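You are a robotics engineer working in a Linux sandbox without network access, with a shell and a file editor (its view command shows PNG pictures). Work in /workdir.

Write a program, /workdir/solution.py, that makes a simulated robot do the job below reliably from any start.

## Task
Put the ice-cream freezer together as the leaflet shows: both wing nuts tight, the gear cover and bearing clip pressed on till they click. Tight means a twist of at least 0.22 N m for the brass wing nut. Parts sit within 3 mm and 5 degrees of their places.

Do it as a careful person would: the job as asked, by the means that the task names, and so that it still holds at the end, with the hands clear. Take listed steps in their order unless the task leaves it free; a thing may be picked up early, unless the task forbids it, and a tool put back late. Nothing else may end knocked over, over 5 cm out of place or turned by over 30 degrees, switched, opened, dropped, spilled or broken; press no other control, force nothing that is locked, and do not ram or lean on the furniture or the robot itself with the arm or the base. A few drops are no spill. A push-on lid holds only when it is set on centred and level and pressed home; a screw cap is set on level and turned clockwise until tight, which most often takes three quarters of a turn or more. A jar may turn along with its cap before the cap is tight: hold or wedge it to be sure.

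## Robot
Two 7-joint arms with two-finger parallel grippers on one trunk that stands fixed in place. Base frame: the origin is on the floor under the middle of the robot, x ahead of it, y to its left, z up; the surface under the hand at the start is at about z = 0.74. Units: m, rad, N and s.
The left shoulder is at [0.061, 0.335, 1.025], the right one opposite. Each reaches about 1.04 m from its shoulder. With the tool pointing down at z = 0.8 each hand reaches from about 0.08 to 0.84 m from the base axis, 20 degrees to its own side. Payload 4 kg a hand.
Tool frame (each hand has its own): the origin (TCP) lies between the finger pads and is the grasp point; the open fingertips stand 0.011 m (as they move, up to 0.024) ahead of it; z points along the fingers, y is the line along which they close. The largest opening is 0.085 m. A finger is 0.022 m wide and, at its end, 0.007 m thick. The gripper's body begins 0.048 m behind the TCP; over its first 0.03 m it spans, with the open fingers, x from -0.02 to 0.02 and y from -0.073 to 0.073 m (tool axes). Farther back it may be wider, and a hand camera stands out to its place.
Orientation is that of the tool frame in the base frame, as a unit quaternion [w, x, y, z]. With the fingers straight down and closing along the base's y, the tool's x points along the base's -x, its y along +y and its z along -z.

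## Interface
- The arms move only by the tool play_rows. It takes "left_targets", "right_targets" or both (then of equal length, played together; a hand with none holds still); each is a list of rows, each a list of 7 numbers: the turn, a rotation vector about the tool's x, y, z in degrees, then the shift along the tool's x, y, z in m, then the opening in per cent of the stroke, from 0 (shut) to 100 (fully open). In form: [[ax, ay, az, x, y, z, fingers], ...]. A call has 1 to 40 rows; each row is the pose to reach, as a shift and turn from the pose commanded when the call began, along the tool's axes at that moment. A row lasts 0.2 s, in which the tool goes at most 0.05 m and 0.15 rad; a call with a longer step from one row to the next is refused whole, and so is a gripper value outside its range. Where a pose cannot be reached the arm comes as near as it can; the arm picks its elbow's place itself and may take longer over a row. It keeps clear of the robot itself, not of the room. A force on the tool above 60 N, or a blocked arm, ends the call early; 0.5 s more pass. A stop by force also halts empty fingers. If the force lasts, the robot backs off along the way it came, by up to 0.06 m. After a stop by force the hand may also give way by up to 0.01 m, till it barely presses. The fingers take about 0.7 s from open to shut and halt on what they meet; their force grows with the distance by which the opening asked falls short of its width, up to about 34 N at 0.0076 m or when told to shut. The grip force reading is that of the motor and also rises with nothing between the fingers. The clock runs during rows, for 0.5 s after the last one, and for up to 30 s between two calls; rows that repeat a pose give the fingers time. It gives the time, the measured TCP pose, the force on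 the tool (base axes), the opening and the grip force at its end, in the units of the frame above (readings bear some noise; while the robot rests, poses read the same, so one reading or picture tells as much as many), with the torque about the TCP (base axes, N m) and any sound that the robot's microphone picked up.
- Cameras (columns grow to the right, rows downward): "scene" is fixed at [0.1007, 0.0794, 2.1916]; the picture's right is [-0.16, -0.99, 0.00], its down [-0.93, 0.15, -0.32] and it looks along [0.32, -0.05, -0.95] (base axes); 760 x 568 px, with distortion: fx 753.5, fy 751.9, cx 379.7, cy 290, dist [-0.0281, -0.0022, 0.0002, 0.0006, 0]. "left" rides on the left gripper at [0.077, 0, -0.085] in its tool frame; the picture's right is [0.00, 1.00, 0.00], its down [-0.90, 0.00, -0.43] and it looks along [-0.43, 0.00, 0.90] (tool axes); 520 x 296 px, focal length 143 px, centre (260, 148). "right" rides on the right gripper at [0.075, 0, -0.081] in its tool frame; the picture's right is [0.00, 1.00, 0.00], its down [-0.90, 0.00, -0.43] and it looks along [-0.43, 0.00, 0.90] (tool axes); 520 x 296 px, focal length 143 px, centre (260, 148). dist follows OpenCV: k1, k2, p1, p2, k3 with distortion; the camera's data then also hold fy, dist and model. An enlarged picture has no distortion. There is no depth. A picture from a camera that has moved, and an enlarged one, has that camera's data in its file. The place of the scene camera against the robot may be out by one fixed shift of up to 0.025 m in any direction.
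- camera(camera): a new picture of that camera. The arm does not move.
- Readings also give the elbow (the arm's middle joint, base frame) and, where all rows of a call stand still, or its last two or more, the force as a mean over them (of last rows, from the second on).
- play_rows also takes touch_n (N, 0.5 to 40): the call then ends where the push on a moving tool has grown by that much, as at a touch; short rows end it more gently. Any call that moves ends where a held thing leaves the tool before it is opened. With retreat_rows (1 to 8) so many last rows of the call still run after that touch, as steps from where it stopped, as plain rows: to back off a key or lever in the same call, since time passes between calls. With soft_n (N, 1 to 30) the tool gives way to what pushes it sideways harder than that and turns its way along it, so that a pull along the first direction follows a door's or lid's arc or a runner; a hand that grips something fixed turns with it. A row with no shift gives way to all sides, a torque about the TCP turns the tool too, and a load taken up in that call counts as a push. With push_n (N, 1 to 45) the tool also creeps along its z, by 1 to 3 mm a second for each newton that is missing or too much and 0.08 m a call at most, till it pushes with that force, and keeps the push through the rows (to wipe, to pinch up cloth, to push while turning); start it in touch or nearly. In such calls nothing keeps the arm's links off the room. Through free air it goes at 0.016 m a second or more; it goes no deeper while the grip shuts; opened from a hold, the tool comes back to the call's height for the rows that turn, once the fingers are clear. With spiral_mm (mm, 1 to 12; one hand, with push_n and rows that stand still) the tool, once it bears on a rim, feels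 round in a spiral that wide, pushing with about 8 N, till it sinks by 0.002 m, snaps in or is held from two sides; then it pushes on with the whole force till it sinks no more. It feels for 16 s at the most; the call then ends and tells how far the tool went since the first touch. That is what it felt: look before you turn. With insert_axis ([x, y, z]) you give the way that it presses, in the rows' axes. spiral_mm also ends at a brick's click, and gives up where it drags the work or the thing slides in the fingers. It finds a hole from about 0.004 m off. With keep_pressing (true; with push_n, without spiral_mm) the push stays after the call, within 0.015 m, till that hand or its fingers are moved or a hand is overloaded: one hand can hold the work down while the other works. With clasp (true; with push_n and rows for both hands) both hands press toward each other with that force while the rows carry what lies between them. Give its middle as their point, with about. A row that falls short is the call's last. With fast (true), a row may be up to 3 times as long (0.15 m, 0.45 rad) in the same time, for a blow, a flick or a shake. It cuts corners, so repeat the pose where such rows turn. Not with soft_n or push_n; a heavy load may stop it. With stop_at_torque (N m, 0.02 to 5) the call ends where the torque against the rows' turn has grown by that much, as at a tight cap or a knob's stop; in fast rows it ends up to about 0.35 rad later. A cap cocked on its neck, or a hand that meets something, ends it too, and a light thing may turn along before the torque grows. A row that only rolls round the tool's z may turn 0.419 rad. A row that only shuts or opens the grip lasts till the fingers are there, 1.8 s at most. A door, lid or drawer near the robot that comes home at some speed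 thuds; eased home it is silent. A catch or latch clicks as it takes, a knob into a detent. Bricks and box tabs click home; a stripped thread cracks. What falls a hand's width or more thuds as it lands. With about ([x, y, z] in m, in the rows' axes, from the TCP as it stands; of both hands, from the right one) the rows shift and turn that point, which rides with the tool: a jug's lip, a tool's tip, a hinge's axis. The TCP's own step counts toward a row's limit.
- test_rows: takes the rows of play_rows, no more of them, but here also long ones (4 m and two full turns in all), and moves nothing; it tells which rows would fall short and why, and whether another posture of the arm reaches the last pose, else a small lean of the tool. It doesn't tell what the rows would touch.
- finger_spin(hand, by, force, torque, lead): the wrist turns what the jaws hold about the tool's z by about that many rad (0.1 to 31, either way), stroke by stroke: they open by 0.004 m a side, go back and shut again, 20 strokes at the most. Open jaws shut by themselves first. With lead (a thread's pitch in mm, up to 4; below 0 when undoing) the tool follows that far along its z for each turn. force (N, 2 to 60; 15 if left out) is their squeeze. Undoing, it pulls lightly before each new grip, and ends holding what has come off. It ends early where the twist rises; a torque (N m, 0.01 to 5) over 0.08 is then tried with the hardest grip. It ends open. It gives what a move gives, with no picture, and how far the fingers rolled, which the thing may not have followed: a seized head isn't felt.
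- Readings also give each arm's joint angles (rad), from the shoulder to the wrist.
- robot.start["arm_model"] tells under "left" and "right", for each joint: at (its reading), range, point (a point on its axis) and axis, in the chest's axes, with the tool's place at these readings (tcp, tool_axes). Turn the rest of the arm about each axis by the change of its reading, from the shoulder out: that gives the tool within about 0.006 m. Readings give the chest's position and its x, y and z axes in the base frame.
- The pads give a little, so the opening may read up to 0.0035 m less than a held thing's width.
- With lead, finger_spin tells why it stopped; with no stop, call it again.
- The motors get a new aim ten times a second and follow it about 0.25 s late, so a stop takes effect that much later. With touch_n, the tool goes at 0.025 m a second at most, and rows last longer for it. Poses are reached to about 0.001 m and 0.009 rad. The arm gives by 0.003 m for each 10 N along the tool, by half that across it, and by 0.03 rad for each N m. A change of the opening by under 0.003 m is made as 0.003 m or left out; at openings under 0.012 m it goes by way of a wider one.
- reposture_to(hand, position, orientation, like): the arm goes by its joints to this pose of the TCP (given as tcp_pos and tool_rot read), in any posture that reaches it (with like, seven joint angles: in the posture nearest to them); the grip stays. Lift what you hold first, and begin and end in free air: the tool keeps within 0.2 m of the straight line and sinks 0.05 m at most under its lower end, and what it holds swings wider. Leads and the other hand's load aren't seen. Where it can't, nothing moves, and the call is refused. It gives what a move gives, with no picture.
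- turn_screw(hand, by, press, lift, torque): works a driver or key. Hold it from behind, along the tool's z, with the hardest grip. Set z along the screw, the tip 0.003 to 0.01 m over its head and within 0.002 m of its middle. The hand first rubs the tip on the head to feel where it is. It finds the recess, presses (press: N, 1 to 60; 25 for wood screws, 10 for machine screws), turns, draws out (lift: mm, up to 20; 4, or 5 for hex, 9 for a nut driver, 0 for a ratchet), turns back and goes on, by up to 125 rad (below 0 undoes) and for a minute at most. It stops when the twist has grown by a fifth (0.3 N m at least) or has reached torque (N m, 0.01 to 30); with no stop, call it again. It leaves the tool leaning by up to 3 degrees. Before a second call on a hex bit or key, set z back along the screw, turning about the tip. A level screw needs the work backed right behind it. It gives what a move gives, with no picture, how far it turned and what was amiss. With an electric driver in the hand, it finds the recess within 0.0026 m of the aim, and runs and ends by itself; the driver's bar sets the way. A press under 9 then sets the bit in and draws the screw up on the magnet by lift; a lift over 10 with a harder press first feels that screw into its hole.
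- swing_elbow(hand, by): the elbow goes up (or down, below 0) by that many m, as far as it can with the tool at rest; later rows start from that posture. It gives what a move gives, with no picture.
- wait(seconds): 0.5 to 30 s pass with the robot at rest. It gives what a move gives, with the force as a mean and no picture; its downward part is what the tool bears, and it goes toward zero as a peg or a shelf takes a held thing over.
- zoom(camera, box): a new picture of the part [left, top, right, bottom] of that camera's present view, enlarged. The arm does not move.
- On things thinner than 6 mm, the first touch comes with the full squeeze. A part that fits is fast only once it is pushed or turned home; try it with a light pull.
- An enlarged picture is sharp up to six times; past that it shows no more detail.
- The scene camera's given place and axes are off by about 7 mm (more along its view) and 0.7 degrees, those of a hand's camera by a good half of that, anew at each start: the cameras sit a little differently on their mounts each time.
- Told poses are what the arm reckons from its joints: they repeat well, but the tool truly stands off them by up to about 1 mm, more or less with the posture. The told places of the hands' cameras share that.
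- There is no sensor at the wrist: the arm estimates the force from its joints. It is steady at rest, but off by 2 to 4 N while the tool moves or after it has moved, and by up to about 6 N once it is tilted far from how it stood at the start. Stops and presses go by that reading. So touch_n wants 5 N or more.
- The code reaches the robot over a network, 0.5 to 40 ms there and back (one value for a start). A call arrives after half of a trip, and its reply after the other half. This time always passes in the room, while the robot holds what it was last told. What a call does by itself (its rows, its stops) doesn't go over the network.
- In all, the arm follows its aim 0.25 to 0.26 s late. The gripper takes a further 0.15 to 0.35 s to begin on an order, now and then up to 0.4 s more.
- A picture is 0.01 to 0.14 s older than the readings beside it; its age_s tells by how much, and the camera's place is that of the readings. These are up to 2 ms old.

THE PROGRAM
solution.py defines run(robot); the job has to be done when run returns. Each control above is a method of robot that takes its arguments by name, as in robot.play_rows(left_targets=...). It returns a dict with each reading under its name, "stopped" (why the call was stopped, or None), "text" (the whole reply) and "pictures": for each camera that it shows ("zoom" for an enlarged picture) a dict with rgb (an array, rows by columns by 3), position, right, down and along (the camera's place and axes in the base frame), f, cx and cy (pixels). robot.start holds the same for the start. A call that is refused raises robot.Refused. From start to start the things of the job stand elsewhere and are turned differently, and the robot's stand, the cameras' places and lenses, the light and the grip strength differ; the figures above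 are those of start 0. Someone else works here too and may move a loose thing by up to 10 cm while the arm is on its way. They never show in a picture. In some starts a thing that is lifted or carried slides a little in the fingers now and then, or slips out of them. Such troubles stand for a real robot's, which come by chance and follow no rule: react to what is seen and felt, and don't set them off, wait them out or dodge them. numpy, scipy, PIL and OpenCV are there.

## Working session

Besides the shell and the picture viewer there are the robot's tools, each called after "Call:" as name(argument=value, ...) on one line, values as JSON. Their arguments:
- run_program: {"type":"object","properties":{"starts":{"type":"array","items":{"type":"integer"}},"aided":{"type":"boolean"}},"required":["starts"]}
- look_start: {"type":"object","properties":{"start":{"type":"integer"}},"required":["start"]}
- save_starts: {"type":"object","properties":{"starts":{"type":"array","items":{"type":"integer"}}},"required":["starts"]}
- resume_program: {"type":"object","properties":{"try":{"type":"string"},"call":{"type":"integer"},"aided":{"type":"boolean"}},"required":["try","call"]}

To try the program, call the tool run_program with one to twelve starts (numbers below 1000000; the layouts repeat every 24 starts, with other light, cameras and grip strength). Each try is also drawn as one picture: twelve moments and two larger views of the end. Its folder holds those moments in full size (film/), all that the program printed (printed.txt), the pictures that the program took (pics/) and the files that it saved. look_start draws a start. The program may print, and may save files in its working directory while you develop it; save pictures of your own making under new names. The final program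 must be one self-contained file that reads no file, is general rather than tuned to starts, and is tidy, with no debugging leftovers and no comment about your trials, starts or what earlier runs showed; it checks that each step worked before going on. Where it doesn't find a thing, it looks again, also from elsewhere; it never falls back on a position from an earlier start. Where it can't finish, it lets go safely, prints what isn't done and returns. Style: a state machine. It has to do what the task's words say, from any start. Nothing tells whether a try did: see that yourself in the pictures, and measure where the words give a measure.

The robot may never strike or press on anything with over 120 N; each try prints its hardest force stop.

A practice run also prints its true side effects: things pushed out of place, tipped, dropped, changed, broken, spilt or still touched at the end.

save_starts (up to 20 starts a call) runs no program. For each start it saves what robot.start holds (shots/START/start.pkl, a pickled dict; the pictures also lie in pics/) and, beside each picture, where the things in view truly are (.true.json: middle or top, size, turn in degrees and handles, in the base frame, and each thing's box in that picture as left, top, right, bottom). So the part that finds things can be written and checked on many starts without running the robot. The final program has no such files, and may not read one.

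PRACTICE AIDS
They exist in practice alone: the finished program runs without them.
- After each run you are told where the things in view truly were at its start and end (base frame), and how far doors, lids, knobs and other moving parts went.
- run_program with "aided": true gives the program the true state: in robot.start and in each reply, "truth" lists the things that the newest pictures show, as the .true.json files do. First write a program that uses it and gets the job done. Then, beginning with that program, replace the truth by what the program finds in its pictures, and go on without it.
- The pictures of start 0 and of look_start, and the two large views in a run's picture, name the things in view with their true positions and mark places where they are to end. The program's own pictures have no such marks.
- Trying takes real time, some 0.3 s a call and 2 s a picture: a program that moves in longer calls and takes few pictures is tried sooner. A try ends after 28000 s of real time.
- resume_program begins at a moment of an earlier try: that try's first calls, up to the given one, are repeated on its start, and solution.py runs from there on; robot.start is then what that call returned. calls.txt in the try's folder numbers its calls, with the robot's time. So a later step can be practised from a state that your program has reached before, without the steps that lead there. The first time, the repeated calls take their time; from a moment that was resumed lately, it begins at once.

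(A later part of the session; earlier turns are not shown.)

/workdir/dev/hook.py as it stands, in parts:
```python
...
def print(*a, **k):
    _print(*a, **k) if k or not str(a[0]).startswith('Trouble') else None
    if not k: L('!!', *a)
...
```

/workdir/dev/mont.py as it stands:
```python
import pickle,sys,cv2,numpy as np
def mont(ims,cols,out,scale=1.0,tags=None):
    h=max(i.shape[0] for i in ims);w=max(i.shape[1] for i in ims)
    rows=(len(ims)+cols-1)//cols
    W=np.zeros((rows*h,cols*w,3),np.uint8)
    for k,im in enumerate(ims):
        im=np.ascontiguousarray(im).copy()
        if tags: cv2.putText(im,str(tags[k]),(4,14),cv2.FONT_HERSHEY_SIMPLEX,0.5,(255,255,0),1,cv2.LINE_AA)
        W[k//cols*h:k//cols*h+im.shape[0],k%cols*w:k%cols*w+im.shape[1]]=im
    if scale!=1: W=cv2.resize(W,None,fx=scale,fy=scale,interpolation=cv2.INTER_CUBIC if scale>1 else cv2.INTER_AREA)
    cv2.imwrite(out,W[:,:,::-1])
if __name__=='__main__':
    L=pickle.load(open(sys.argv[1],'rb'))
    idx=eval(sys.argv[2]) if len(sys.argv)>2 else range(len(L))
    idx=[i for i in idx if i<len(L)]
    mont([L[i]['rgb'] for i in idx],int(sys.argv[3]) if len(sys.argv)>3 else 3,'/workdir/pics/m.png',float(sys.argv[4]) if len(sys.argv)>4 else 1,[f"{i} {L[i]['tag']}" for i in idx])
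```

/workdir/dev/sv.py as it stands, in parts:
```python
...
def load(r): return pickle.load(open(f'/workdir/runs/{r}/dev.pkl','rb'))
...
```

```bash
cd /workdir && python dev/lg.py 016_start51 748 768 . 200; python dev/lg.py 016_start51 800 1000 "!!|PLAN|FIT.*(clip|frame)|SUNK|== (ins|press|put|rec)" 200
```

```text
748 l 5r  (541.8 130.1 1008.2 -21.5 -0.8 0.1) e(0.4 0.1 -0.5) F(-1 1 0) Tz0.07 w60.1 J76,-3,1388  
750 FIT#210 tub [196] share 0.78 d(0.5 0.3 0 0) (621.9 101.0 740.0 -96.0) TRUE (622 101 740) yaw -96 tilt 0
750 FIT#211 gear cover [194, 195] share 0.47 d(2.3 -1.1 0 0) (623.8 100.5 936.5 23.5) TRUE (622 101 926) yaw -175 tilt 0
750 FIT#212 gear cover [194, 195] share 0.57 d(1.7 -0.5 0 0) (623.0 100.8 931.0 23.5) TRUE (622 101 926) yaw -175 tilt 0
750 FIT#213 gear cover [194, 195] share 0.79 d(0.5 0.4 0 0) (621.6 101.1 926.5 23.5) TRUE (622 101 926) yaw -175 tilt 0
750 == choose bearing clip
750 PLAN right  bearing clip cost 3.3 (801.5 -0.8 771.5 18.7 -30.0 0) -> (709.1 90.5 948.9 -6.5 -30.0 0) cpu 0.1
750 == approach bearing clip
751 l 14r  (400.4 450.4 1079.7 -0.3) e(0.4 0.4 -0.3) F(-1 -0 -0) Tz0.12 w60.1 J80,21,1442  
752 r 31r  (800.4 -0.1 801.3 18.6 -30.0 0.3) e(-1.1 0.7 -0.2) F(1 -2 -0) Tz0.47 w45.5 J33,-9,1212  
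753 FIT#214 bearing clip [197] share 0.86 d(-1.4 0.4 0 0 0 2.9) (809.7 0.5 740.0 111.6) TRUE (810 0 740) yaw 111 tilt 0
754 r 2r  (802.6 -2.0 796.8 21.9 -30.2 -0.3) e(0.9 0.6 1.3) F(-1 -2 -1) Tz0.38 w45.5 J32,-5,1210  
755 FIT#215 bearing clip [198] share 0.86 d(0 -0.1 0 0 0 0.2) (809.8 0.6 740.0 111.8) TRUE (810 0 740) yaw 111 tilt 0
755 == grasp bearing clip
756 r 4r t (800.9 -2.7 778.9 21.6 -30.0 0.3) e(-0.9 -0.1 -0.6) F(-2 -2 -0) Tz0.39 w45.5 J30,-5,1202  
757 r 3r t (802.1 -3.2 770.5 21.9 -29.7 -0.3) e(0.3 -0.6 -1.0) F(-1 -1 -2) Tz0.35 w45.5 J31,-5,1195  
758 r 2r  (802.1 -2.3 772.0 21.8 -29.7 -0.3) e(0 0.9 1.5) F(-2 -2 -2) Tz0.30 w32.0 J31,-5,1196  
759 FIT#216 bearing clip [199] share 0.82 d(0.8 0 0 0) (809.5 1.3 740.0 111.8) TRUE (810 0 741) yaw 111 tilt 0
759 == lift bearing clip
760 r 6r  (802.0 -2.1 796.6 21.8 -29.7 -0.3) e(-0.1 0.2 -0.4) F(-1 -3 -2) Tz0.36 w32.0 J33,-5,1209  
760 == aim bearing clip
761 r 16r  (692.7 91.3 1006.0 -6.4 -29.8 -0.1) e(0 -1.6 0.3) F(1 -2 -1) Tz0.37 w32.0 J69,-48,1277  
762 FIT#217 tub [200] share 0.16 d(-0.3 -2.0 0 0 0 -13.0) (619.9 101.6 740.0 -109.0) TRUE (622 101 740) yaw -96 tilt 0
762 FIT#218 tub [200] share 0.41 d(3.0 -0.2 0 0 0 -23.8) (621.4 98.1 740.0 -119.8) TRUE (622 101 740) yaw -96 tilt 0
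762 !! Trouble: the tub is not where it was
762 == recover bearing clip
762 == put_back bearing clip
763 r 16r  (801.9 -3.3 806.2 21.5 -29.8 -0.2) e(-0.5 -0.2 -0.8) F(-1 -3 -2) Tz0.53 w32.0 J34,-5,1215  
764 FIT#219 bearing clip [201] share 0.84 d(0 0 0 0) (809.3 0.4 774.2 111.5 0 -0.1) TRUE (810 -1 775) yaw 111 tilt 0
764 FIT#220 bearing clip [201] share 0.89 d(0 2.1 1.3 7.1 0 -0.1) (807.4 -0.4 775.5 111.5 -0.1 7.0) TRUE (810 -1 775) yaw 111 tilt 0
764 SLIDE bearing clip (-1.9 -0.8 1.3 7.1 0 -0.1) true (1 -1 1) tilt 0 cpu 0.3
765 r 3r  (800.7 -3.2 798.5 22.1 -36.4 -0.5) e(-0.2 0.5 0.8) F(0 -2 -1) Tz0.52 w32.0 J19,-6,1228  
766 r 4r t (800.9 -4.1 778.2 22.0 -36.9 -0.3) e(0 -0.4 -0.5) F(-2 -3 -2) Tz0.50 w32.0 J16,-6,1217  
767 r 2r t (800.9 -3.9 773.6 21.5 -37.0 -0.4) e(0 -0.2 -0.1) F(-2 -3 -3) Tz0.56 w32.0 J16,-7,1214  
768 r 6r t (801.2 -3.8 773.1 21.9 -36.9 -0.2) e(0.3 -0.1 7.4) F(-2 -3 -1) Tz0.53 w32.0 J15,-6,1214 TOUCH
806 FIT#223 bearing clip [205, 212] share 0.72 d(0 0 0 0) (812.0 2.2 740.0 112.1) TRUE (813 1 740) yaw 112 tilt 0
806 PLAN right  bearing clip cost 6.2 (804.1 -1.1 771.5 22.1 -30.0 0) -> (708.9 91.6 948.9 -6.7 -30.0 0) cpu 0.1
808 FIT#224 bearing clip [216] share 0.86 d(-1.9 -0.3 0 0 0 -0.1) (812.9 0.5 740.0 112.0) TRUE (813 1 740) yaw 112 tilt 0
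810 FIT#225 bearing clip [217] share 0.86 d(0.2 0.2 0 0 0 0.1) (812.7 0.7 740.0 112.1) TRUE (813 1 740) yaw 112 tilt 0
814 FIT#226 bearing clip [218] share 0.82 d(0.4 -0.1 0 0 0 0.2) (812.6 1.1 740.0 112.3) TRUE (813 1 740) yaw 112 tilt 0
819 FIT#229 gear frame [220] share 0.22 d(4.6 -4.3 0 0 0 5.2) (610.5 92.6 891.0 -104.5) TRUE (622 101 891) yaw -96 tilt 0
819 !! Trouble: the gear frame is not where it was
819 == recover bearing clip
819 == put_back bearing clip
821 FIT#230 bearing clip [221] share 0.84 d(0 0 0 0.1) (812.9 0.5 775.1 111.7 -0.2 -0.2) TRUE (814 0 775) yaw 111 tilt 0
821 FIT#231 bearing clip [221] share 0.89 d(0 3.7 0.7 11.5) (809.5 -0.8 775.8 111.7 -0.3 11.2) TRUE (814 0 775) yaw 111 tilt 0
826 SUNK bearing clip True 1.6 off (0.6 0.4)
858 FIT#234 bearing clip [225, 232, 224] share 0.72 d(0 0 0 0) (817.7 4.1 740.0 111.4) TRUE (819 3 740) yaw 112 tilt 0
858 PLAN left reloc bearing clip cost 11.0 (806.7 -0.2 770.8 -158.6 40.0 0) -> (433.1 -11.5 770.8 -75.0 40.0 0) cpu 1.2
862 FIT#235 bearing clip [236] share 0.76 d(-0.2 -0.3 0 0) (818.0 4.0 740.0 111.5) TRUE (819 3 740) yaw 112 tilt 0
864 FIT#236 bearing clip [237] share 0.75 d(0.2 -0.4 0 0 0 0.3) (818.3 4.3 740.0 111.8) TRUE (819 3 740) yaw 112 tilt 0
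868 FIT#237 bearing clip [238] share 0.62 d(1.0 -1.0 0 0 0 0.2) (818.9 5.7 740.0 112.0) TRUE (818 4 740) yaw 112 tilt 0
870 !! Trouble: the left arm could not reach its goal
870 == recover bearing clip
872 == put_back bearing clip
875 FIT#238 bearing clip [239] share 0.63 d(0 0 0.1 -0.2) (817.8 3.9 774.5 111.9 -0.1 0.1) TRUE (817 2 774) yaw 112 tilt 0
875 FIT#239 bearing clip [239] share 0.69 d(0 1.2 2.4 -9.8 0.1 0.2) (816.6 3.5 776.9 112.0 0 -9.4) TRUE (817 2 774) yaw 112 tilt 0
883 SUNK bearing clip False 3.8 off (0 -0.1)
915 FIT#242 bearing clip [243, 250, 251] share 0.64 d(0 0 0 0) (816.9 5.1 740.0 112.2) TRUE (817 3 740) yaw 111 tilt 0
915 PLAN left  bearing clip cost 12.2 (807.4 1.2 771.2 22.2 -35.0 0) -> (701.5 81.2 948.6 -10.4 -35.0 0) cpu 0.3
918 FIT#243 bearing clip [254] share 0.87 d(-1.0 0.7 0 0 0 -1.4) (816.6 3.9 740.0 110.8) TRUE (817 3 740) yaw 111 tilt 0
920 FIT#244 bearing clip [255] share 0.86 d(-0.3 -0.4 0 0 0 -0.1) (817.1 3.8 740.0 110.7) TRUE (817 3 740) yaw 111 tilt 0
924 FIT#245 bearing clip [256] share 0.86 d(-1.5 0.3 0 0 0 -0.3) (817.3 2.3 740.0 110.4) TRUE (818 2 740) yaw 111 tilt 0
929 FIT#247 gear frame [258] share 0.61 d(0.7 -4.6 0 0 0 1.0) (612.6 97.3 891.0 -86.4) TRUE (622 101 891) yaw -96 tilt 0
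929 == insert bearing clip
931 FIT#248 bearing clip [259] share 0.78 d(0 0 0 -0.1) (709.6 103.6 945.7 93.7 0.1 0) TRUE (710 104 946) yaw 94 tilt 0
931 FIT#249 bearing clip [259] share 0.87 d(0 -0.2 0.4 -1.0) (709.8 103.6 946.0 93.7 0.1 -0.9) TRUE (710 104 946) yaw 94 tilt 0
941 SUNK bearing clip True -2.7 off (-1.7 -8.9)
943 == press bearing clip
954 !! Trouble: the bearing clip does not click home
954 == recover bearing clip
985 FIT#253 bearing clip [263] share 0.44 d(0.9 3.3 0 0 0 10.2) (715.5 87.1 914.7 105.7 0.1 -0.2) TRUE (688 109 758) yaw 108 tilt 120
985 FIT#254 bearing clip [] share 0.00 d(0 0 0 0) (0 0 740.0 0) TRUE (688 109 758) yaw 108 tilt 120
985 PLAN left  bearing clip cost 1.3 (713.4 86.6 945.4 15.7 -10.2 -0.1) -> (718.1 95.5 948.1 5.7 -10.0 0) cpu 0
988 FIT#255 bearing clip [274] share 0.54 d(-1.2 3.8 0 0 0 -15.5) (712.1 84.9 914.7 90.2 0.1 -0.2) TRUE (688 109 758) yaw 108 tilt 120
990 FIT#256 bearing clip [275] share 0.53 d(-2.3 0.6 0 0 0 4.6) (711.5 82.7 914.7 94.8 0.1 -0.2) TRUE (688 109 758) yaw 108 tilt 120
992 FIT#257 bearing clip [276] share 0.55 d(0.1 0.1 0 0 0 -2.7) (711.4 82.8 914.7 92.1 0.1 -0.2) TRUE (688 109 758) yaw 108 tilt 120
995 !! Trouble: the fingers did not close on the bearing clip
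995 == recover bearing clip
```

```bash
cd /workdir && python dev/lg.py 016_start20 289 300 . 200; python dev/sv.py 016_start57 "f[233,234]" 016_start20 "[91]" 016_start51 "f[219,220,217]" -3x1; grep -h "FIT.* tub " runs/016_*/log.txt | sed 's/.*share \([0-9.]*\).*/\1/' | sort | uniq -c | tr '\n' ' '
```

```text
289 r 28r  (422.4 1.4 806.7 -14.8 -20.1 -0.2) e(0.3 -0.7 -0.6) F(-2 0 -2) Tz0.02 w18.0 J28,-75,1347  
290 FIT#102 bearing clip [91] share 0.80 d(-0.1 0 0 0 0.1 0) (430.2 -0.8 774.4 -14.9 0.1 -0.2) TRUE (430 -1 774) yaw 165 tilt 0
290 FIT#103 bearing clip [91] share 0.80 d(-0.3 0 -0.9 0.1 0.2 0) (430.0 -0.7 773.5 -14.9 0.3 -0.1) TRUE (430 -1 774) yaw 165 tilt 0
290 held bearing clip (0 0 0 0) true (-0 -0 -0) tilt 0 cpu 0.3
291 r 2r  (422.2 2.7 801.0 -15.0 -20.3 0.4) e(0.1 0.6 0.7) F(-0 -1 -1) Tz0.09 w18.0 J27,-76,1344  
292 r 4r t (421.3 2.2 781.2 -14.8 -20.1 -0.3) e(-0.8 0.1 -0.1) F(0 -0 1) Tz0.07 w18.0 J25,-76,1331  
293 r 2r t (422.4 2.0 776.0 -15.5 -19.9 0.4) e(0.3 -0.1 -0.3) F(-0 1 1) Tz0.07 w18.0 J23,-76,1329  
294 r 6r t (422.7 1.9 772.4 -15.0 -20.5 0.1) e(0.6 -0.2 4.1) F(0 1 2) Tz0.02 w18.0 J23,-77,1325 TOUCH
295 SUNK bearing clip True 0.4 off (0.2 0.6)
296 r 2r  (422.3 2.7 772.7 -15.1 -20.2 0.1) e(0 0 0) F(0 1 2) Tz0.00 w31.9 J23,-76,1326  {heard: thud}
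297 r 4r  (422.6 2.7 803.0 -14.9 -20.1 -0.2) e(0.3 0 0.3) F(-0 1 1) Tz-0.12 w31.9 J28,-75,1344  
297 == choose gear frame
297 PLAN right  gear frame cost 1.5 (810.3 -482.6 779.8 -3.0 -15.0 0) -> (619.5 19.8 930.8 1.4 -15.0 0) cpu 1.2
297 == approach gear frame
298 r 36r  (810.3 -483.0 817.4 -3.0 -14.8 0) e(0 -0.4 -2.6) F(2 -0 -1) Tz0.12 w80.9 J61,14,1197  
299 FIT#104 gear frame [92] share 0.62 d(1.9 -2.1 0 0 0 0.1) (813.2 -485.2 740.0 -77.9) TRUE (814 -485 740) yaw -78 tilt 0
300 r 2r  (808.8 -484.7 814.4 -3.0 -14.8 0) e(0.2 0.3 0.4) F(2 -0 -0) Tz0.16 w80.9 J60,14,1197  
      1 0.16       1 0.18       1 0.35       1 0.41       1 0.45       1 0.58       1 0.60       1 0.61       1 0.63       1 0.64       2 0.66       3 0.67       3 0.68       9 0.69       7 0.70       6 0.71      15 0.72      10 0.73       6 0.74      12 0.75      27 0.76      18 0.77      12 0.78      20 0.79      12 0.80       4 0.81       3 0.82       4 0.83       2 0.84       1 0.85       1 0.86 
```

View /workdir/pics/m.png

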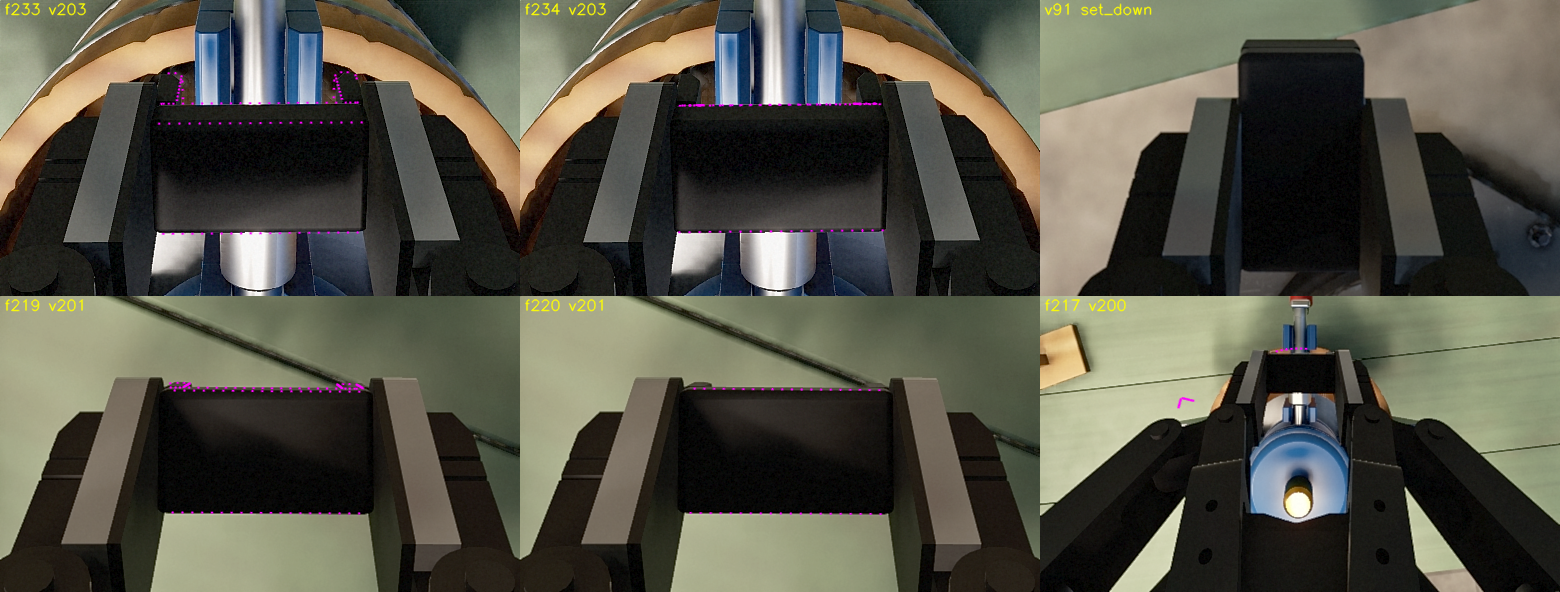

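```bash
cd /workdir && python dev/lg.py 016_start51 868 873 "^[lr] |!!" 260; python dev/lg.py 016_start51 474 482 . 200; python dev/lg.py 016_start51 482 530 "FIT.*nut|PLAN|LOCATE" 200;  python dev/lg.py 016_start57 46 51 . 170; python dev/lg.py 016_start5 296 312 . 170; python dev/lg.py 016_start5 735 756 "^[lr] |SUNK" 170
```

```text
869 l 6r  (807.7 0.3 795.7 -158.2 40.0 0) e(0.2 -0.6 -0.2) F(-3 2 -0) Tz-0.28 w32.0 J48,110,1144  
870 l 35r  (516.6 -8.4 1005.0 -92.2 38.4 2.8) e(83.3 3.5 199.1) F(-2 -1 1) Tz-0.12 w32.0 J117,61,1212  {left hand out of reach, approached as far as the arm can: row 21 (row 21: joint 6 at its end (1 is at the shoulder); short by 0.013 m and 0.052 rad)}
870 !! Trouble: the left arm could not reach its goal
871 l 4r  (517.2 -7.5 1056.2 -89.2 35.3 7.7) e(0.6 0.9 0.4) F(-2 3 0) Tz-0.27 w32.0 J118,61,1243  
872 l reposture_to {position: [0.4, 0.45, 1.08], orientation: [0, 1.0, 0, 0], like: [-0.33, 0.15, 0, 1.55, 0, 1.4, 0.33]} (399.7 449.7 1080.2 -0.1 0.1 0.1)  F(-1 1 1) Tz0.12 w32.0 J80,20,1443  
873 l 40r  (808.4 0.6 872.9 -158.0 40.3 0.3) e(1.4 1.0 2.1) F(-2 1 -1) Tz-0.20 w32.0 J61,103,1185  
474 r 2r  (826.6 -138.9 795.3 65.3 -35.1 -0.3) e(-0.2 0.5 -0.1) F(1 -2 -1) Tz0.19 w56.4 J54,70,1147  
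475 FIT#142 wing nut [127] share 0.84 d(0.1 0.1 0 0 0 0.1) (832.0 -127.9 740.0 155.4) TRUE (832 -128 740) yaw 155 tilt 0
475 == grasp wing nut
476 r 4r t (827.0 -139.6 777.0 65.5 -35.4 0.4) e(0.3 -0.2 -0.3) F(-1 -1 -0) Tz0.08 w56.4 J54,71,1132  
477 r 3r t (826.4 -140.0 770.1 65.6 -34.7 0.1) e(-0.3 -0.6 0.8) F(0 -1 0) Tz0.24 w56.4 J53,71,1130  
478 r 2r  (826.3 -140.1 770.0 65.3 -34.8 0.1) e(-0.1 -0.1 -0.1) F(1 -1 1) Tz0.23 w42.1 J53,71,1131  
479 FIT#143 wing nut [128] share 0.82 d(0.1 0.2 0 0 0 0.1) (831.7 -128.1 740.0 155.6) TRUE (832 -128 740) yaw 155 tilt 0
479 == lift wing nut
480 r 6r  (826.7 -139.6 795.2 65.3 -34.8 0.1) e(0.4 0.5 0.2) F(1 0 -3) Tz0.12 w29.6 J55,69,1145 the held thing left the tool
480 !! Trouble: the wing nut has slipped out of the fingers
480 == recover wing nut
481 r 2r  (826.6 -139.6 795.2 65.3 -34.8 0.1) e(0.3 0.5 25.2) F(1 0 -3) Tz0.12 w56.4 J55,69,1145  
482 r 18r  (827.1 -138.8 1026.1 67.3 -36.7 -3.5) e(0.5 0.8 0.1) F(1 1 -2) Tz0.03 w56.4 J77,60,1223  
512 LOCATE 0.7104342817865495
512 LOCATE 0.5988327189484213
512 LOCATE 0.6576775452920082
512 LOCATE 0.749920225857099
512 LOCATE 0.6069005695383697
512 FIT#150 wing nut [135, 140] share 0.33 d(-6.7 -2.8 0 0 0 -5.2) (639.2 194.2 907.0 123.9) TRUE (612 1 899) yaw 80 tilt 0
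512 LOCATE 0.6217130865809275
512 FIT#151 wing nut [138, 139, 132] share 0.62 d(0 0 0 0) (828.4 -128.6 740.0 157.2) TRUE (828 -128 740) yaw 157 tilt 0
512 PLAN right  wing nut cost 4.5 (823.3 -128.3 768.3 -2.8 -25.0 0) -> (629.1 194.1 935.3 44.0 -25.0 0) cpu 0
514 FIT#152 wing nut [143] share 0.84 d(0.9 -0.7 0 0 0 0.3) (827.8 -127.5 740.0 157.5) TRUE (828 -128 740) yaw 157 tilt 0
516 FIT#153 wing nut [144] share 0.84 d(0 -0.1 0 0) (827.8 -127.4 740.0 157.5) TRUE (828 -128 740) yaw 157 tilt 0
520 FIT#154 wing nut [145] share 0.76 d(-0.2 0.5 0 0 0 0.5) (827.8 -127.9 740.0 157.9) TRUE (828 -128 740) yaw 157 tilt 0
526 FIT#157 wing nut [148] share 0.79 d(0 0 0 0 0.1 0) (632.9 197.5 933.2 -154.7 0.5 0.2) TRUE (633 198 933) yaw -156 tilt 1
526 FIT#158 wing nut [148] share 0.79 d(-0.1 -0.1 -0.2 -0.3 0.7 -0.2) (633.0 197.6 933.0 -154.8 1.2 0) TRUE (633 198 933) yaw -156 tilt 1
47 l 27r  (628.9 -69.2 1009.7 84.4 3.0 -5.7) e(-0.1 0 -0.3) F(-1 -1 1) Tz-0.21 w85.1 J95,-117,1255  
48 FIT#22 tub [19, 20, 21] share 0.82 d(0.6 -0.4 0 0 0 -0.2) (628.5 -69.7 740.0 -96.9) TRUE (629 -69 740) yaw -97 tilt 0
48 MOUNT left 0.75 (-1.9 -2.6 11.0 0.6 -0.3 0.3) (628.4 -69.6 740.0 -97.2) TRUE (629 -69 740) yaw -97 tilt 0
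48 == choose cream cylinder
48 PLAN left  cream cylinder cost 2.0 (839.2 336.7 865.1 15.0 -20.0 0) -> (648.5 -29.6 877.1 -37.2 -20.0 0) cpu 1.3
48 == approach cream cylinder
49 l 20r  (840.2 336.5 904.2 15.0 -20.1 0.1) e(1.0 -0.2 -0.8) F(-1 -2 1) Tz-0.06 w21.2 J64,-17,1233  
50 FIT#23 cream cylinder [22] share 0.13 d(5.3 -14.9 0 0) (863.8 281.4 740.0 0) TRUE (857 360 740) yaw -60 tilt 0
50 !! Trouble: the cream cylinder is not where it was
50 == recover cream cylinder
51 l 2r  (840.3 336.4 904.3 15.0 -20.1 0.1) e(0.1 -0.1 0.1) F(-1 -2 1) Tz-0.07 w21.2 J64,-17,1233  
296 r 9r  (531.6 147.5 973.2 29.7 -5.2 -0.1) e(-0.1 0.9 -1.4) F(0 2 -2) Tz-0.06 w63.6 J84,-13,1285  
297 FIT#104 tub [93, 94] share 0.75 d(0 0.9 0 0 0 -0.5) (597.7 80.6 740.0 -89.1) TRUE (599 80 740) yaw -89 tilt 0
297 == insert gear frame
298 r 7r  (596.7 78.8 973.2 30.6 -5.0 0.2) e(0.3 -1.0 0.6) F(1 2 -4) Tz-0.06 w63.6 J85,-4,1281  
299 FIT#105 gear frame [95] share 0.48 d(0.4 -0.7 0.7 -0.9 -0.5 0) (597.3 79.1 934.3 -89.0 -0.7 -1.1) TRUE (598 79 916) yaw -89 tilt 7
299 FIT#106 gear frame [95] share 0.67 d(1.7 -2.7 0.7 -5.9 -3.9 0.3) (595.3 77.7 934.3 -88.6 -4.0 -6.1) TRUE (598 79 916) yaw -89 tilt 7
299 SLIDE gear frame (-2.7 -1.8 0.7 -5.9 -3.9 0.3) true (0 -0 -18) tilt 7 cpu 2.1
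300 r 3r  (595.3 79.1 965.3 30.6 -12.1 1.0) e(0.2 0.2 -0.5) F(1 1 -2) Tz-0.10 w63.6 J69,-2,1320  
301 r 1r t (594.4 79.0 963.3 30.1 -12.5 0.4) e(-0.7 0.1 0.5) F(1 1 -3) Tz-0.08 w63.6 J67,-3,1322  
302 r 3r t (595.3 79.1 957.5 29.9 -12.3 1.0) e(0.2 0.2 -0.3) F(0 2 -3) Tz-0.08 w63.6 J67,-2,1320  
303 r 6r t (595.8 79.1 949.6 30.5 -12.2 0.6) e(0.7 0.2 -0.2) F(0 2 -2) Tz-0.02 w63.6 J66,-2,1317  
304 r 1r t (594.9 78.7 946.5 30.6 -12.2 0.6) e(-0.2 -0.2 0.7) F(1 1 -2) Tz0.07 w63.6 J65,-2,1318  
305 r 3r t (595.5 78.9 939.6 30.2 -12.5 0.7) e(0.4 0 -1.2) F(-0 0 -1) Tz0.48 w63.6 J64,-2,1317  
306 r 5r t (595.2 79.0 938.0 30.2 -12.7 0.5) e(0.1 0.1 5.2) F(1 0 4) Tz0.48 w63.6 J63,-2,1317  
307 r 1r t (595.2 79.0 938.0 30.2 -12.7 0.5) e(0 0 0) F(1 0 4) Tz0.53 w63.6 J63,-2,1317  
308 r 2r  (595.3 79.0 938.0 30.1 -12.6 0.5) e(0 0 3.0) F(-2 -2 8) Tz0.33 w63.6 J63,-2,1317  
309 r 2r  (595.3 79.0 937.9 30.2 -12.9 0.6) e(0.4 0.3 2.9) F(-2 -2 11) Tz0.29 w63.6 J63,-3,1318  
310 r 2r  (595.4 79.0 937.8 30.0 -13.2 0.6) e(0.5 0.3 2.9) F(-2 -1 14) Tz0.26 w63.6 J62,-3,1319  
311 r 3r {push_n: 10, spiral_mm: 4} (595.6 77.2 929.6 29.9 -13.4 1.1) e(0.2 -1.8 -8.2) F(2 1 -1) Tz0.45 w63.6 J61,-2,1319 it sank and bears again, or is held from two sides{w
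312 r 3r t (595.7 78.1 929.8 29.9 -13.1 1.1) e(0.6 -0.8 4.0) F(1 1 -1) Tz0.11 w63.6 J61,-2,1318 TOUCH
312 SUNK gear frame True 0 off (0.6 -0.8)
312 == release gear frame
736 l 6r  (686.6 80.7 967.3 0.8 -32.8 -0.4) e(-0.5 0 0.1) F(-2 1 3) Tz0.10 w32.0 J39,-54,1367  
737 l 1r t (687.7 81.0 963.7 0.5 -33.0 0.5) e(0.6 0.3 -0.5) F(-1 2 1) Tz-0.01 w32.0 J39,-54,1365  
738 l 2r t (686.5 80.4 959.0 0.9 -32.9 -0.3) e(-0.6 -0.3 -0.2) F(-1 1 0) Tz0.17 w32.0 J38,-55,1365  
739 l 6r t (687.4 80.4 951.2 1.0 -32.8 -0.4) e(0.3 -0.3 0) F(-2 -0 1) Tz0.27 w32.0 J37,-55,1362  
740 l 1r t (687.8 80.8 949.6 0.7 -33.2 -0.1) e(0.7 0.1 0.4) F(1 1 1) Tz0.15 w32.0 J36,-56,1362  
741 l 6r t (686.8 81.2 947.3 0.7 -33.2 -0.3) e(-0.3 0.5 6.1) F(-0 1 2) Tz0.07 w32.0 J36,-56,1362 TOUCH
742 SUNK bearing clip True 2.0 off (-0.4 0.2)
743 l 2r  (686.6 81.1 946.9 0.8 -32.9 0.3) e(-0.1 0.2 -0.3) F(-2 0 2) Tz0.12 w46.0 J37,-56,1361  
744 l 4r  (686.2 81.0 979.7 0.8 -32.9 0.3) e(-0.4 -0.1 0.5) F(-1) Tz-0.02 w46.0 J41,-53,1370  
745 l 8r  (694.7 80.7 980.6 0.9 -1.7 -0.7) e(0.1 -0.1 -0.1) F(0 -0 -2) Tz-0.09 w0 J98,-25,1237  
746 l 3r t (694.9 80.4 969.8 0.5 -0.3 -0.3) e(0.3 -0.4 0.1) F(1 -2 1) Tz-0.13 w0 J100,-24,1223  
747 l 13r t (694.8 80.9 960.0 0.9 -0.3 -0.3) e(0.2 0.1 9.3) F(-0 -0 1) Tz-0.03 w0 J97,-25,1226 TOUCH
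749 l 2r  (695.0 80.9 960.0 0.9 -0.8 -0.2) e(0.6 0.1 2.9) F(-0 -0 4) Tz0.05 w0 J96,-25,1231  
750 l 2r  (694.9 80.9 959.8 0.9 -1.0 -0.2) e(0 0.1 2.8) F(-1 0 8) Tz0.04 w0 J96,-25,1232  
751 l 2r  (694.9 80.9 959.7 0.9 -1.1 -0.2) e(0.2 -0.1 2.9) F(-2 1 11) Tz0.04 w0 J95,-25,1233  
752 l 2r  (694.8 81.0 959.6 0.9 -1.3 -0.4) e(0.2 -0.1 2.9) F(-1 1 15) Tz0.02 w0 J94,-25,1237  
753 l 2r  (694.7 81.0 959.4 0.9 -1.4 -0.4) e(0.1 -0.1 2.8) F(-3 1 18) Tz0.00 w0 J94,-25,1238  
754 l 2r  (694.1 80.9 958.6 0.9 -1.4 -0.5) e(-0.1 -0.3 2.2) F(-2 1 22) Tz0.09 w0 J94,-25,1239  {heard: snap}
755 l 5r  (694.0 81.7 983.8 0.9 -1.3 -0.5) e(-0.7 0.9 -16.3) F(1 -0 -1) Tz-0.13 w0 J99,-25,1233  
756 l 3r  (694.6 81.0 997.6 0.9 -2.6 -1.1) e(0.6 -0.7 -1.1) F(1 -0 1) Tz0.05 w59.6 J98,-25,1244  
```

```bash
cd /workdir && cat > dev/trace.py <<'E'
"""trace.py RUN name : changes of the true pose of things with that name"""
import pickle,sys,numpy as np
D=pickle.load(open(f'/workdir/runs/{sys.argv[1]}/dev.pkl','rb')); seen=[]
for i,v in enumerate(D['views']):
    for t in v['truth']:
        if sys.argv[2] in t['name']:
            x=np.r_[np.array(t['centre'])*1000,t['yaw'],t['tilt']]
            if not any(np.abs(x-y).max()<3 for y in seen[-3:]): seen.append(x); print(i,v['call'],v['state'],x.round())
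E
python dev/trace.py 016_start20 dasher; python dev/trace.py 016_start20 tub;  python dev/trace.py 016_start51 tub; python dev/lg.py 016_start20 0 700 "PLAN" 130
```

```text
0 4 wake [686. 178. 820. -68.   0.]
37 100 aim [ 567.   50. 1015.  -73.    0.]
39 103 insert [625.  19. 976. -74.   0.]
40 115 check [626.  19. 836. -74.   0.]
165 657 check [622.  20. 836. -60.   0.]
0 4 wake [657. -27. 827. -87.   0.]
24 60 slide_tub [624.  20. 827. -73.   0.]
0 4 wake [623. 100. 827. -95.   0.]
260 958 survey [634.  91. 827. -90.   0.]
48 PLAN right reloc tub cost 0 (612.3 42.6 855.9 32.7) -> (565.8 73.6 855.9 47.7) cpu 29.3
60 PLAN left  cream cylinder cost 2.0 (829.9 234.4 865.1 0 -20.0 0) -> (638.1 62.5 877.1 -28.6 -20.0 0) cpu 2.7
89 PLAN left  dasher cost 0.5 (685.3 178.4 876.8 -22.2 -5.0 0) -> (622.4 20.4 892.8 -28.3 -5.0 0) cpu 0
118 PLAN left  scraper cost 0.5 (738.3 352.2 861.3 -87.9 -4.0 0) -> (619.3 40.4 876.6 -73.6) cpu 0.1
151 PLAN left  scraper cost 1.2 (740.8 289.0 862.2 -86.3 -1.0 0.1) -> (631.6 0.3 877.5 -73.4 -5.0 0) cpu 0
183 PLAN left  lid cost 0 (614.1 316.7 775.0 0) -> (624.0 19.1 906.0 -28.4) cpu 0
213 PLAN left  spacer cost 0 (512.6 320.7 769.2 0) -> (595.4 114.8 894.2 -28.2) cpu 4.6
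245 PLAN right  spacer cost 3.7 (542.4 148.0 771.6 15.0 -20.0 0) -> (645.3 -76.8 896.6 16.8 -20.0 0) cpu 1.9
279 PLAN right reloc bearing clip cost 5.4 (784.2 -45.8 772.2 47.8 -20.0 0) -> (422.1 2.1 772.2 -15.0 -20.0 0) cpu 1.8
297 PLAN right  gear frame cost 1.5 (810.3 -482.6 779.8 -3.0 -15.0 0) -> (619.5 19.8 930.8 1.4 -15.0 0) cpu 1.2
329 PLAN right  wing nut cost 0 (617.8 -459.4 767.0 17.1) -> (651.9 -74.6 934.0 16.5) cpu 0.1
481 PLAN right  wing nut cost 1.0 (635.2 -341.1 768.6 -1.0 -10.0 0) -> (594.3 112.6 935.6 46.1 -10.0 0) cpu 0
628 PLAN left  crown gear cost 2.7 (506.5 -52.0 776.8 26.3 -25.0 0) -> (622.3 22.2 935.8 -44.8 -25.0 0) cpu 2.7
660 PLAN right  crank cost 1.9 (500.3 -286.8 769.9 94.5 -12.9 -5.9) -> (681.8 37.2 940.0 16.0 -15.0 0) cpu 0
689 PLAN right  gear cover cost 0.5 (708.9 -249.6 781.3 15.0 -5.0 0) -> (622.1 20.7 969.3 31.4 -5.0 0) cpu 0
```

```bash
cd /workdir && python dev/lg.py 016_start20 628 660 . 170; python dev/sv.py 016_start20 "[159,160,161,162,163,165]" -3x1
```

```text
628 l reposture_to {position: [0.4, 0.45, 1.08], orientation: [0, 1.0, 0, 0], like: [-0.33, 0.15, 0, 1.55, 0, 1.4, 0.33]} (400.3 450.2 1079.9 0.2 0.2 0)  F(-0 -0 -2) Tz-0.17 
628 PLAN left  crown gear cost 2.7 (506.5 -52.0 776.8 26.3 -25.0 0) -> (622.3 22.2 935.8 -44.8 -25.0 0) cpu 2.7
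628 == approach crown gear
629 l 27r  (504.9 -52.7 807.3 26.2 -25.1 -0.2) e(-1.6 -0.7 0.5) F(-1 -1 -3) Tz0.00 w25.5 J50,-107,1300  
630 FIT#176 crown gear [159] share 0.83 d(-1.6 -2.0 0 0 0 -1.8) (509.3 -51.6 740.0 -5.5) TRUE (510 -51 740) yaw -4 tilt 0
631 l 2r  (504.8 -53.7 800.0 24.7 -25.1 -0.3) e(0.1 0 -0.8) F(-1 1 -2) Tz-0.13 w25.5 J48,-107,1298  
632 FIT#177 crown gear [160] share 0.83 d(0 -0.2 0 0 0 0.8) (509.3 -51.8 740.0 -4.7) TRUE (510 -51 740) yaw -4 tilt 0
632 == grasp crown gear
633 l 4r t (505.1 -53.6 785.6 25.0 -24.9 0.3) e(0.4 0.3 0.8) F(-0 -1 0) Tz0.06 w25.5 J48,-108,1288  
634 l 3r t (504.1 -54.5 776.4 25.0 -24.9 0.3) e(-0.6 -0.6 -0.4) F(-1 1 -0) Tz-0.01 w25.5 J47,-108,1283  
635 l 2r  (504.5 -54.1 777.6 25.5 -25.0 -0.1) e(0.4 0.4 1.2) F(-0 0 -1) Tz0.04 w17.1 J47,-109,1284  
636 FIT#178 crown gear [161] share 0.72 d(0.2 0.1 0 0 0 4.8) (509.5 -51.7 740.0 0.2) TRUE (510 -52 740) yaw -4 tilt 0
636 == lift crown gear
637 l 6r  (504.3 -54.3 801.8 25.5 -25.0 -0.1) e(-0.2 -0.2 -0.8) F(-2 -2 -3) Tz-0.05 w17.1 J49,-107,1297  
637 == aim crown gear
638 l 25r  (604.6 41.3 988.9 -49.3 -25.2 0) e(0.1 -0.5 0.3) F(0 1 -3) Tz-0.15 w17.1 J47,6,1362  
639 FIT#179 tub [162] share 0.77 d(-0.3 -0.5 0 0) (623.3 20.3 740.0 -74.0) TRUE (624 20 740) yaw -74 tilt 0
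640 FIT#180 dasher [163] share 0.86 d(1.1 5.1 0 0 0 18.3) (620.2 18.5 756.0 123.5) TRUE (624 19 756) yaw -75 tilt 0
640 == insert crown gear
641 l 6r  (615.4 21.8 971.8 -31.4 -24.8 0) e(-0.1 0.4 0.2) F(-1 -2 -2) Tz0.12 w17.1 J44,-18,1368  
642 FIT#181 crown gear [164] share 0.78 d(0 0 0.1 0.1 -0.1 0) (620.1 19.0 934.3 -56.7 0.1 0.1) TRUE (620 19 934) yaw -61 tilt 0
642 FIT#182 crown gear [164] share 0.80 d(0 0 0.9 0.4 -0.1 -0.4) (620.1 19.0 935.1 -57.0 0.1 0.4) TRUE (620 19 934) yaw -61 tilt 0
642 held crown gear (0 0 0 0) true (-0 -0 -0) tilt 0 cpu 0.6
643 l 2r  (615.2 20.6 965.0 -31.4 -24.8 0) e(-0.3 -0.8 -0.6) F(-1 -2 -1) Tz0.04 w17.1 J43,-18,1366  
644 l 1r t (616.4 21.6 962.8 -31.4 -24.8 0) e(0.9 0.2 0.2) F(-0 -1 -2) Tz-0.01 w17.1 J43,-18,1366  
645 l 3r t (614.7 21.5 957.3 -30.7 -25.2 -0.1) e(-0.8 0.1 -0.3) F(-0 0 -1) Tz-0.06 w17.1 J41,-20,1366  
646 l 6r t (615.6 21.0 953.3 -31.4 -25.0 0.1) e(0.1 -0.4 3.7) F(-3 -1 4) Tz0.04 w17.1 J41,-19,1364  
647 l 1r t (615.6 21.0 953.3 -31.4 -25.0 0.1) e(0 0 0) F(-3 -1 4) Tz0.05 w17.1 J41,-19,1364  
648 l 2r  (615.7 20.8 953.2 -31.4 -25.3 0.2) e(0.6 0.1 2.9) F(-3 -1 7) Tz0.04 w17.1 J41,-19,1365  
649 l 2r  (615.6 20.6 953.1 -31.4 -25.5 0.3) e(0.5 0.1 2.9) F(-4 0 11) Tz0.06 w17.1 J40,-20,1365  
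650 l 2r  (615.5 20.5 953.1 -31.4 -25.8 0.4) e(0.7 -0.2 3.0) F(-3 0 12) Tz0.07 w17.1 J40,-20,1366  
651 l 3r {push_n: 10, spiral_mm: 4} (622.2 24.1 938.5 -33.9 -24.1 -2.8) e(6.7 3.6 -14.6) F(-1 -0 -1) Tz-0.05 w17.1 J41,-11,1351 it sank and bears again, or is held from two s
652 l 7r t (616.8 21.7 935.6 -31.2 -25.1 0) e(1.3 0.3 3.0) F(2 -1 0) Tz0.07 w17.7 J38,-19,1361  
653 l 1r t (616.7 21.7 935.6 -31.2 -25.1 0) e(-0.1 0 0) F(2 -1 0) Tz0.06 w17.7 J38,-19,1361  
653 SUNK crown gear True -1.0 off (1.2 0.3)
653 == release crown gear
654 l 2r  (616.9 22.2 935.2 -31.2 -25.2 0.1) e(-1.0 0.2 -3.4) F(-1 -0 -1) Tz0.04 w25.5 J38,-19,1361  
655 l 4r  (616.7 21.2 966.2 -31.2 -25.1 0) e(-0.2 -1.0 1.0) F(-1 -3 -0) Tz0.03 w26.1 J43,-17,1369  
655 == check crown gear
656 l 3r  (617.3 21.7 975.5 -31.2 -25.1 0) e(0.6 0.5 -0.5) F(-1 -4 -1) Tz0.11 w60.0 J44,-17,1371  
658 l 3r  (592.4 33.2 986.6 -31.2 -25.1 0) e(-0.5 -0.7 0.6) F(1 -0 -2) Tz-0.12 w60.0 J43,-17,1387  
660 FIT#183 tub [167] share 0.78 d(-0.1 0.1 0 0) (623.4 20.4 740.0 -74.0) TRUE (624 20 740) yaw -74 tilt 0
660 FIT#184 crown gear [165, 166] share 0.64 d(0.1 1.2 0 0 0 2.2) (621.4 19.3 909.0 -54.2) TRUE (622 19 899) yaw -60 tilt 0
660 FIT#185 crown gear [165, 166] share 0.70 d(0.1 1.4 0 0 0 -3.2) (621.6 19.3 903.5 -59.7) TRUE (622 19 899) yaw -60 tilt 0
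660 FIT#186 crown gear [165, 166] share 0.72 d(0.1 1.5 0 0 0 -1.7) (621.6 19.3 899.0 -58.1) TRUE (622 19 899) yaw -60 tilt 0
660 == choose crank
660 PLAN right  crank cost 1.9 (500.3 -286.8 769.9 94.5 -12.9 -5.9) -> (681.8 37.2 940.0 16.0 -15.0 0) cpu 0
660 == approach crank
```

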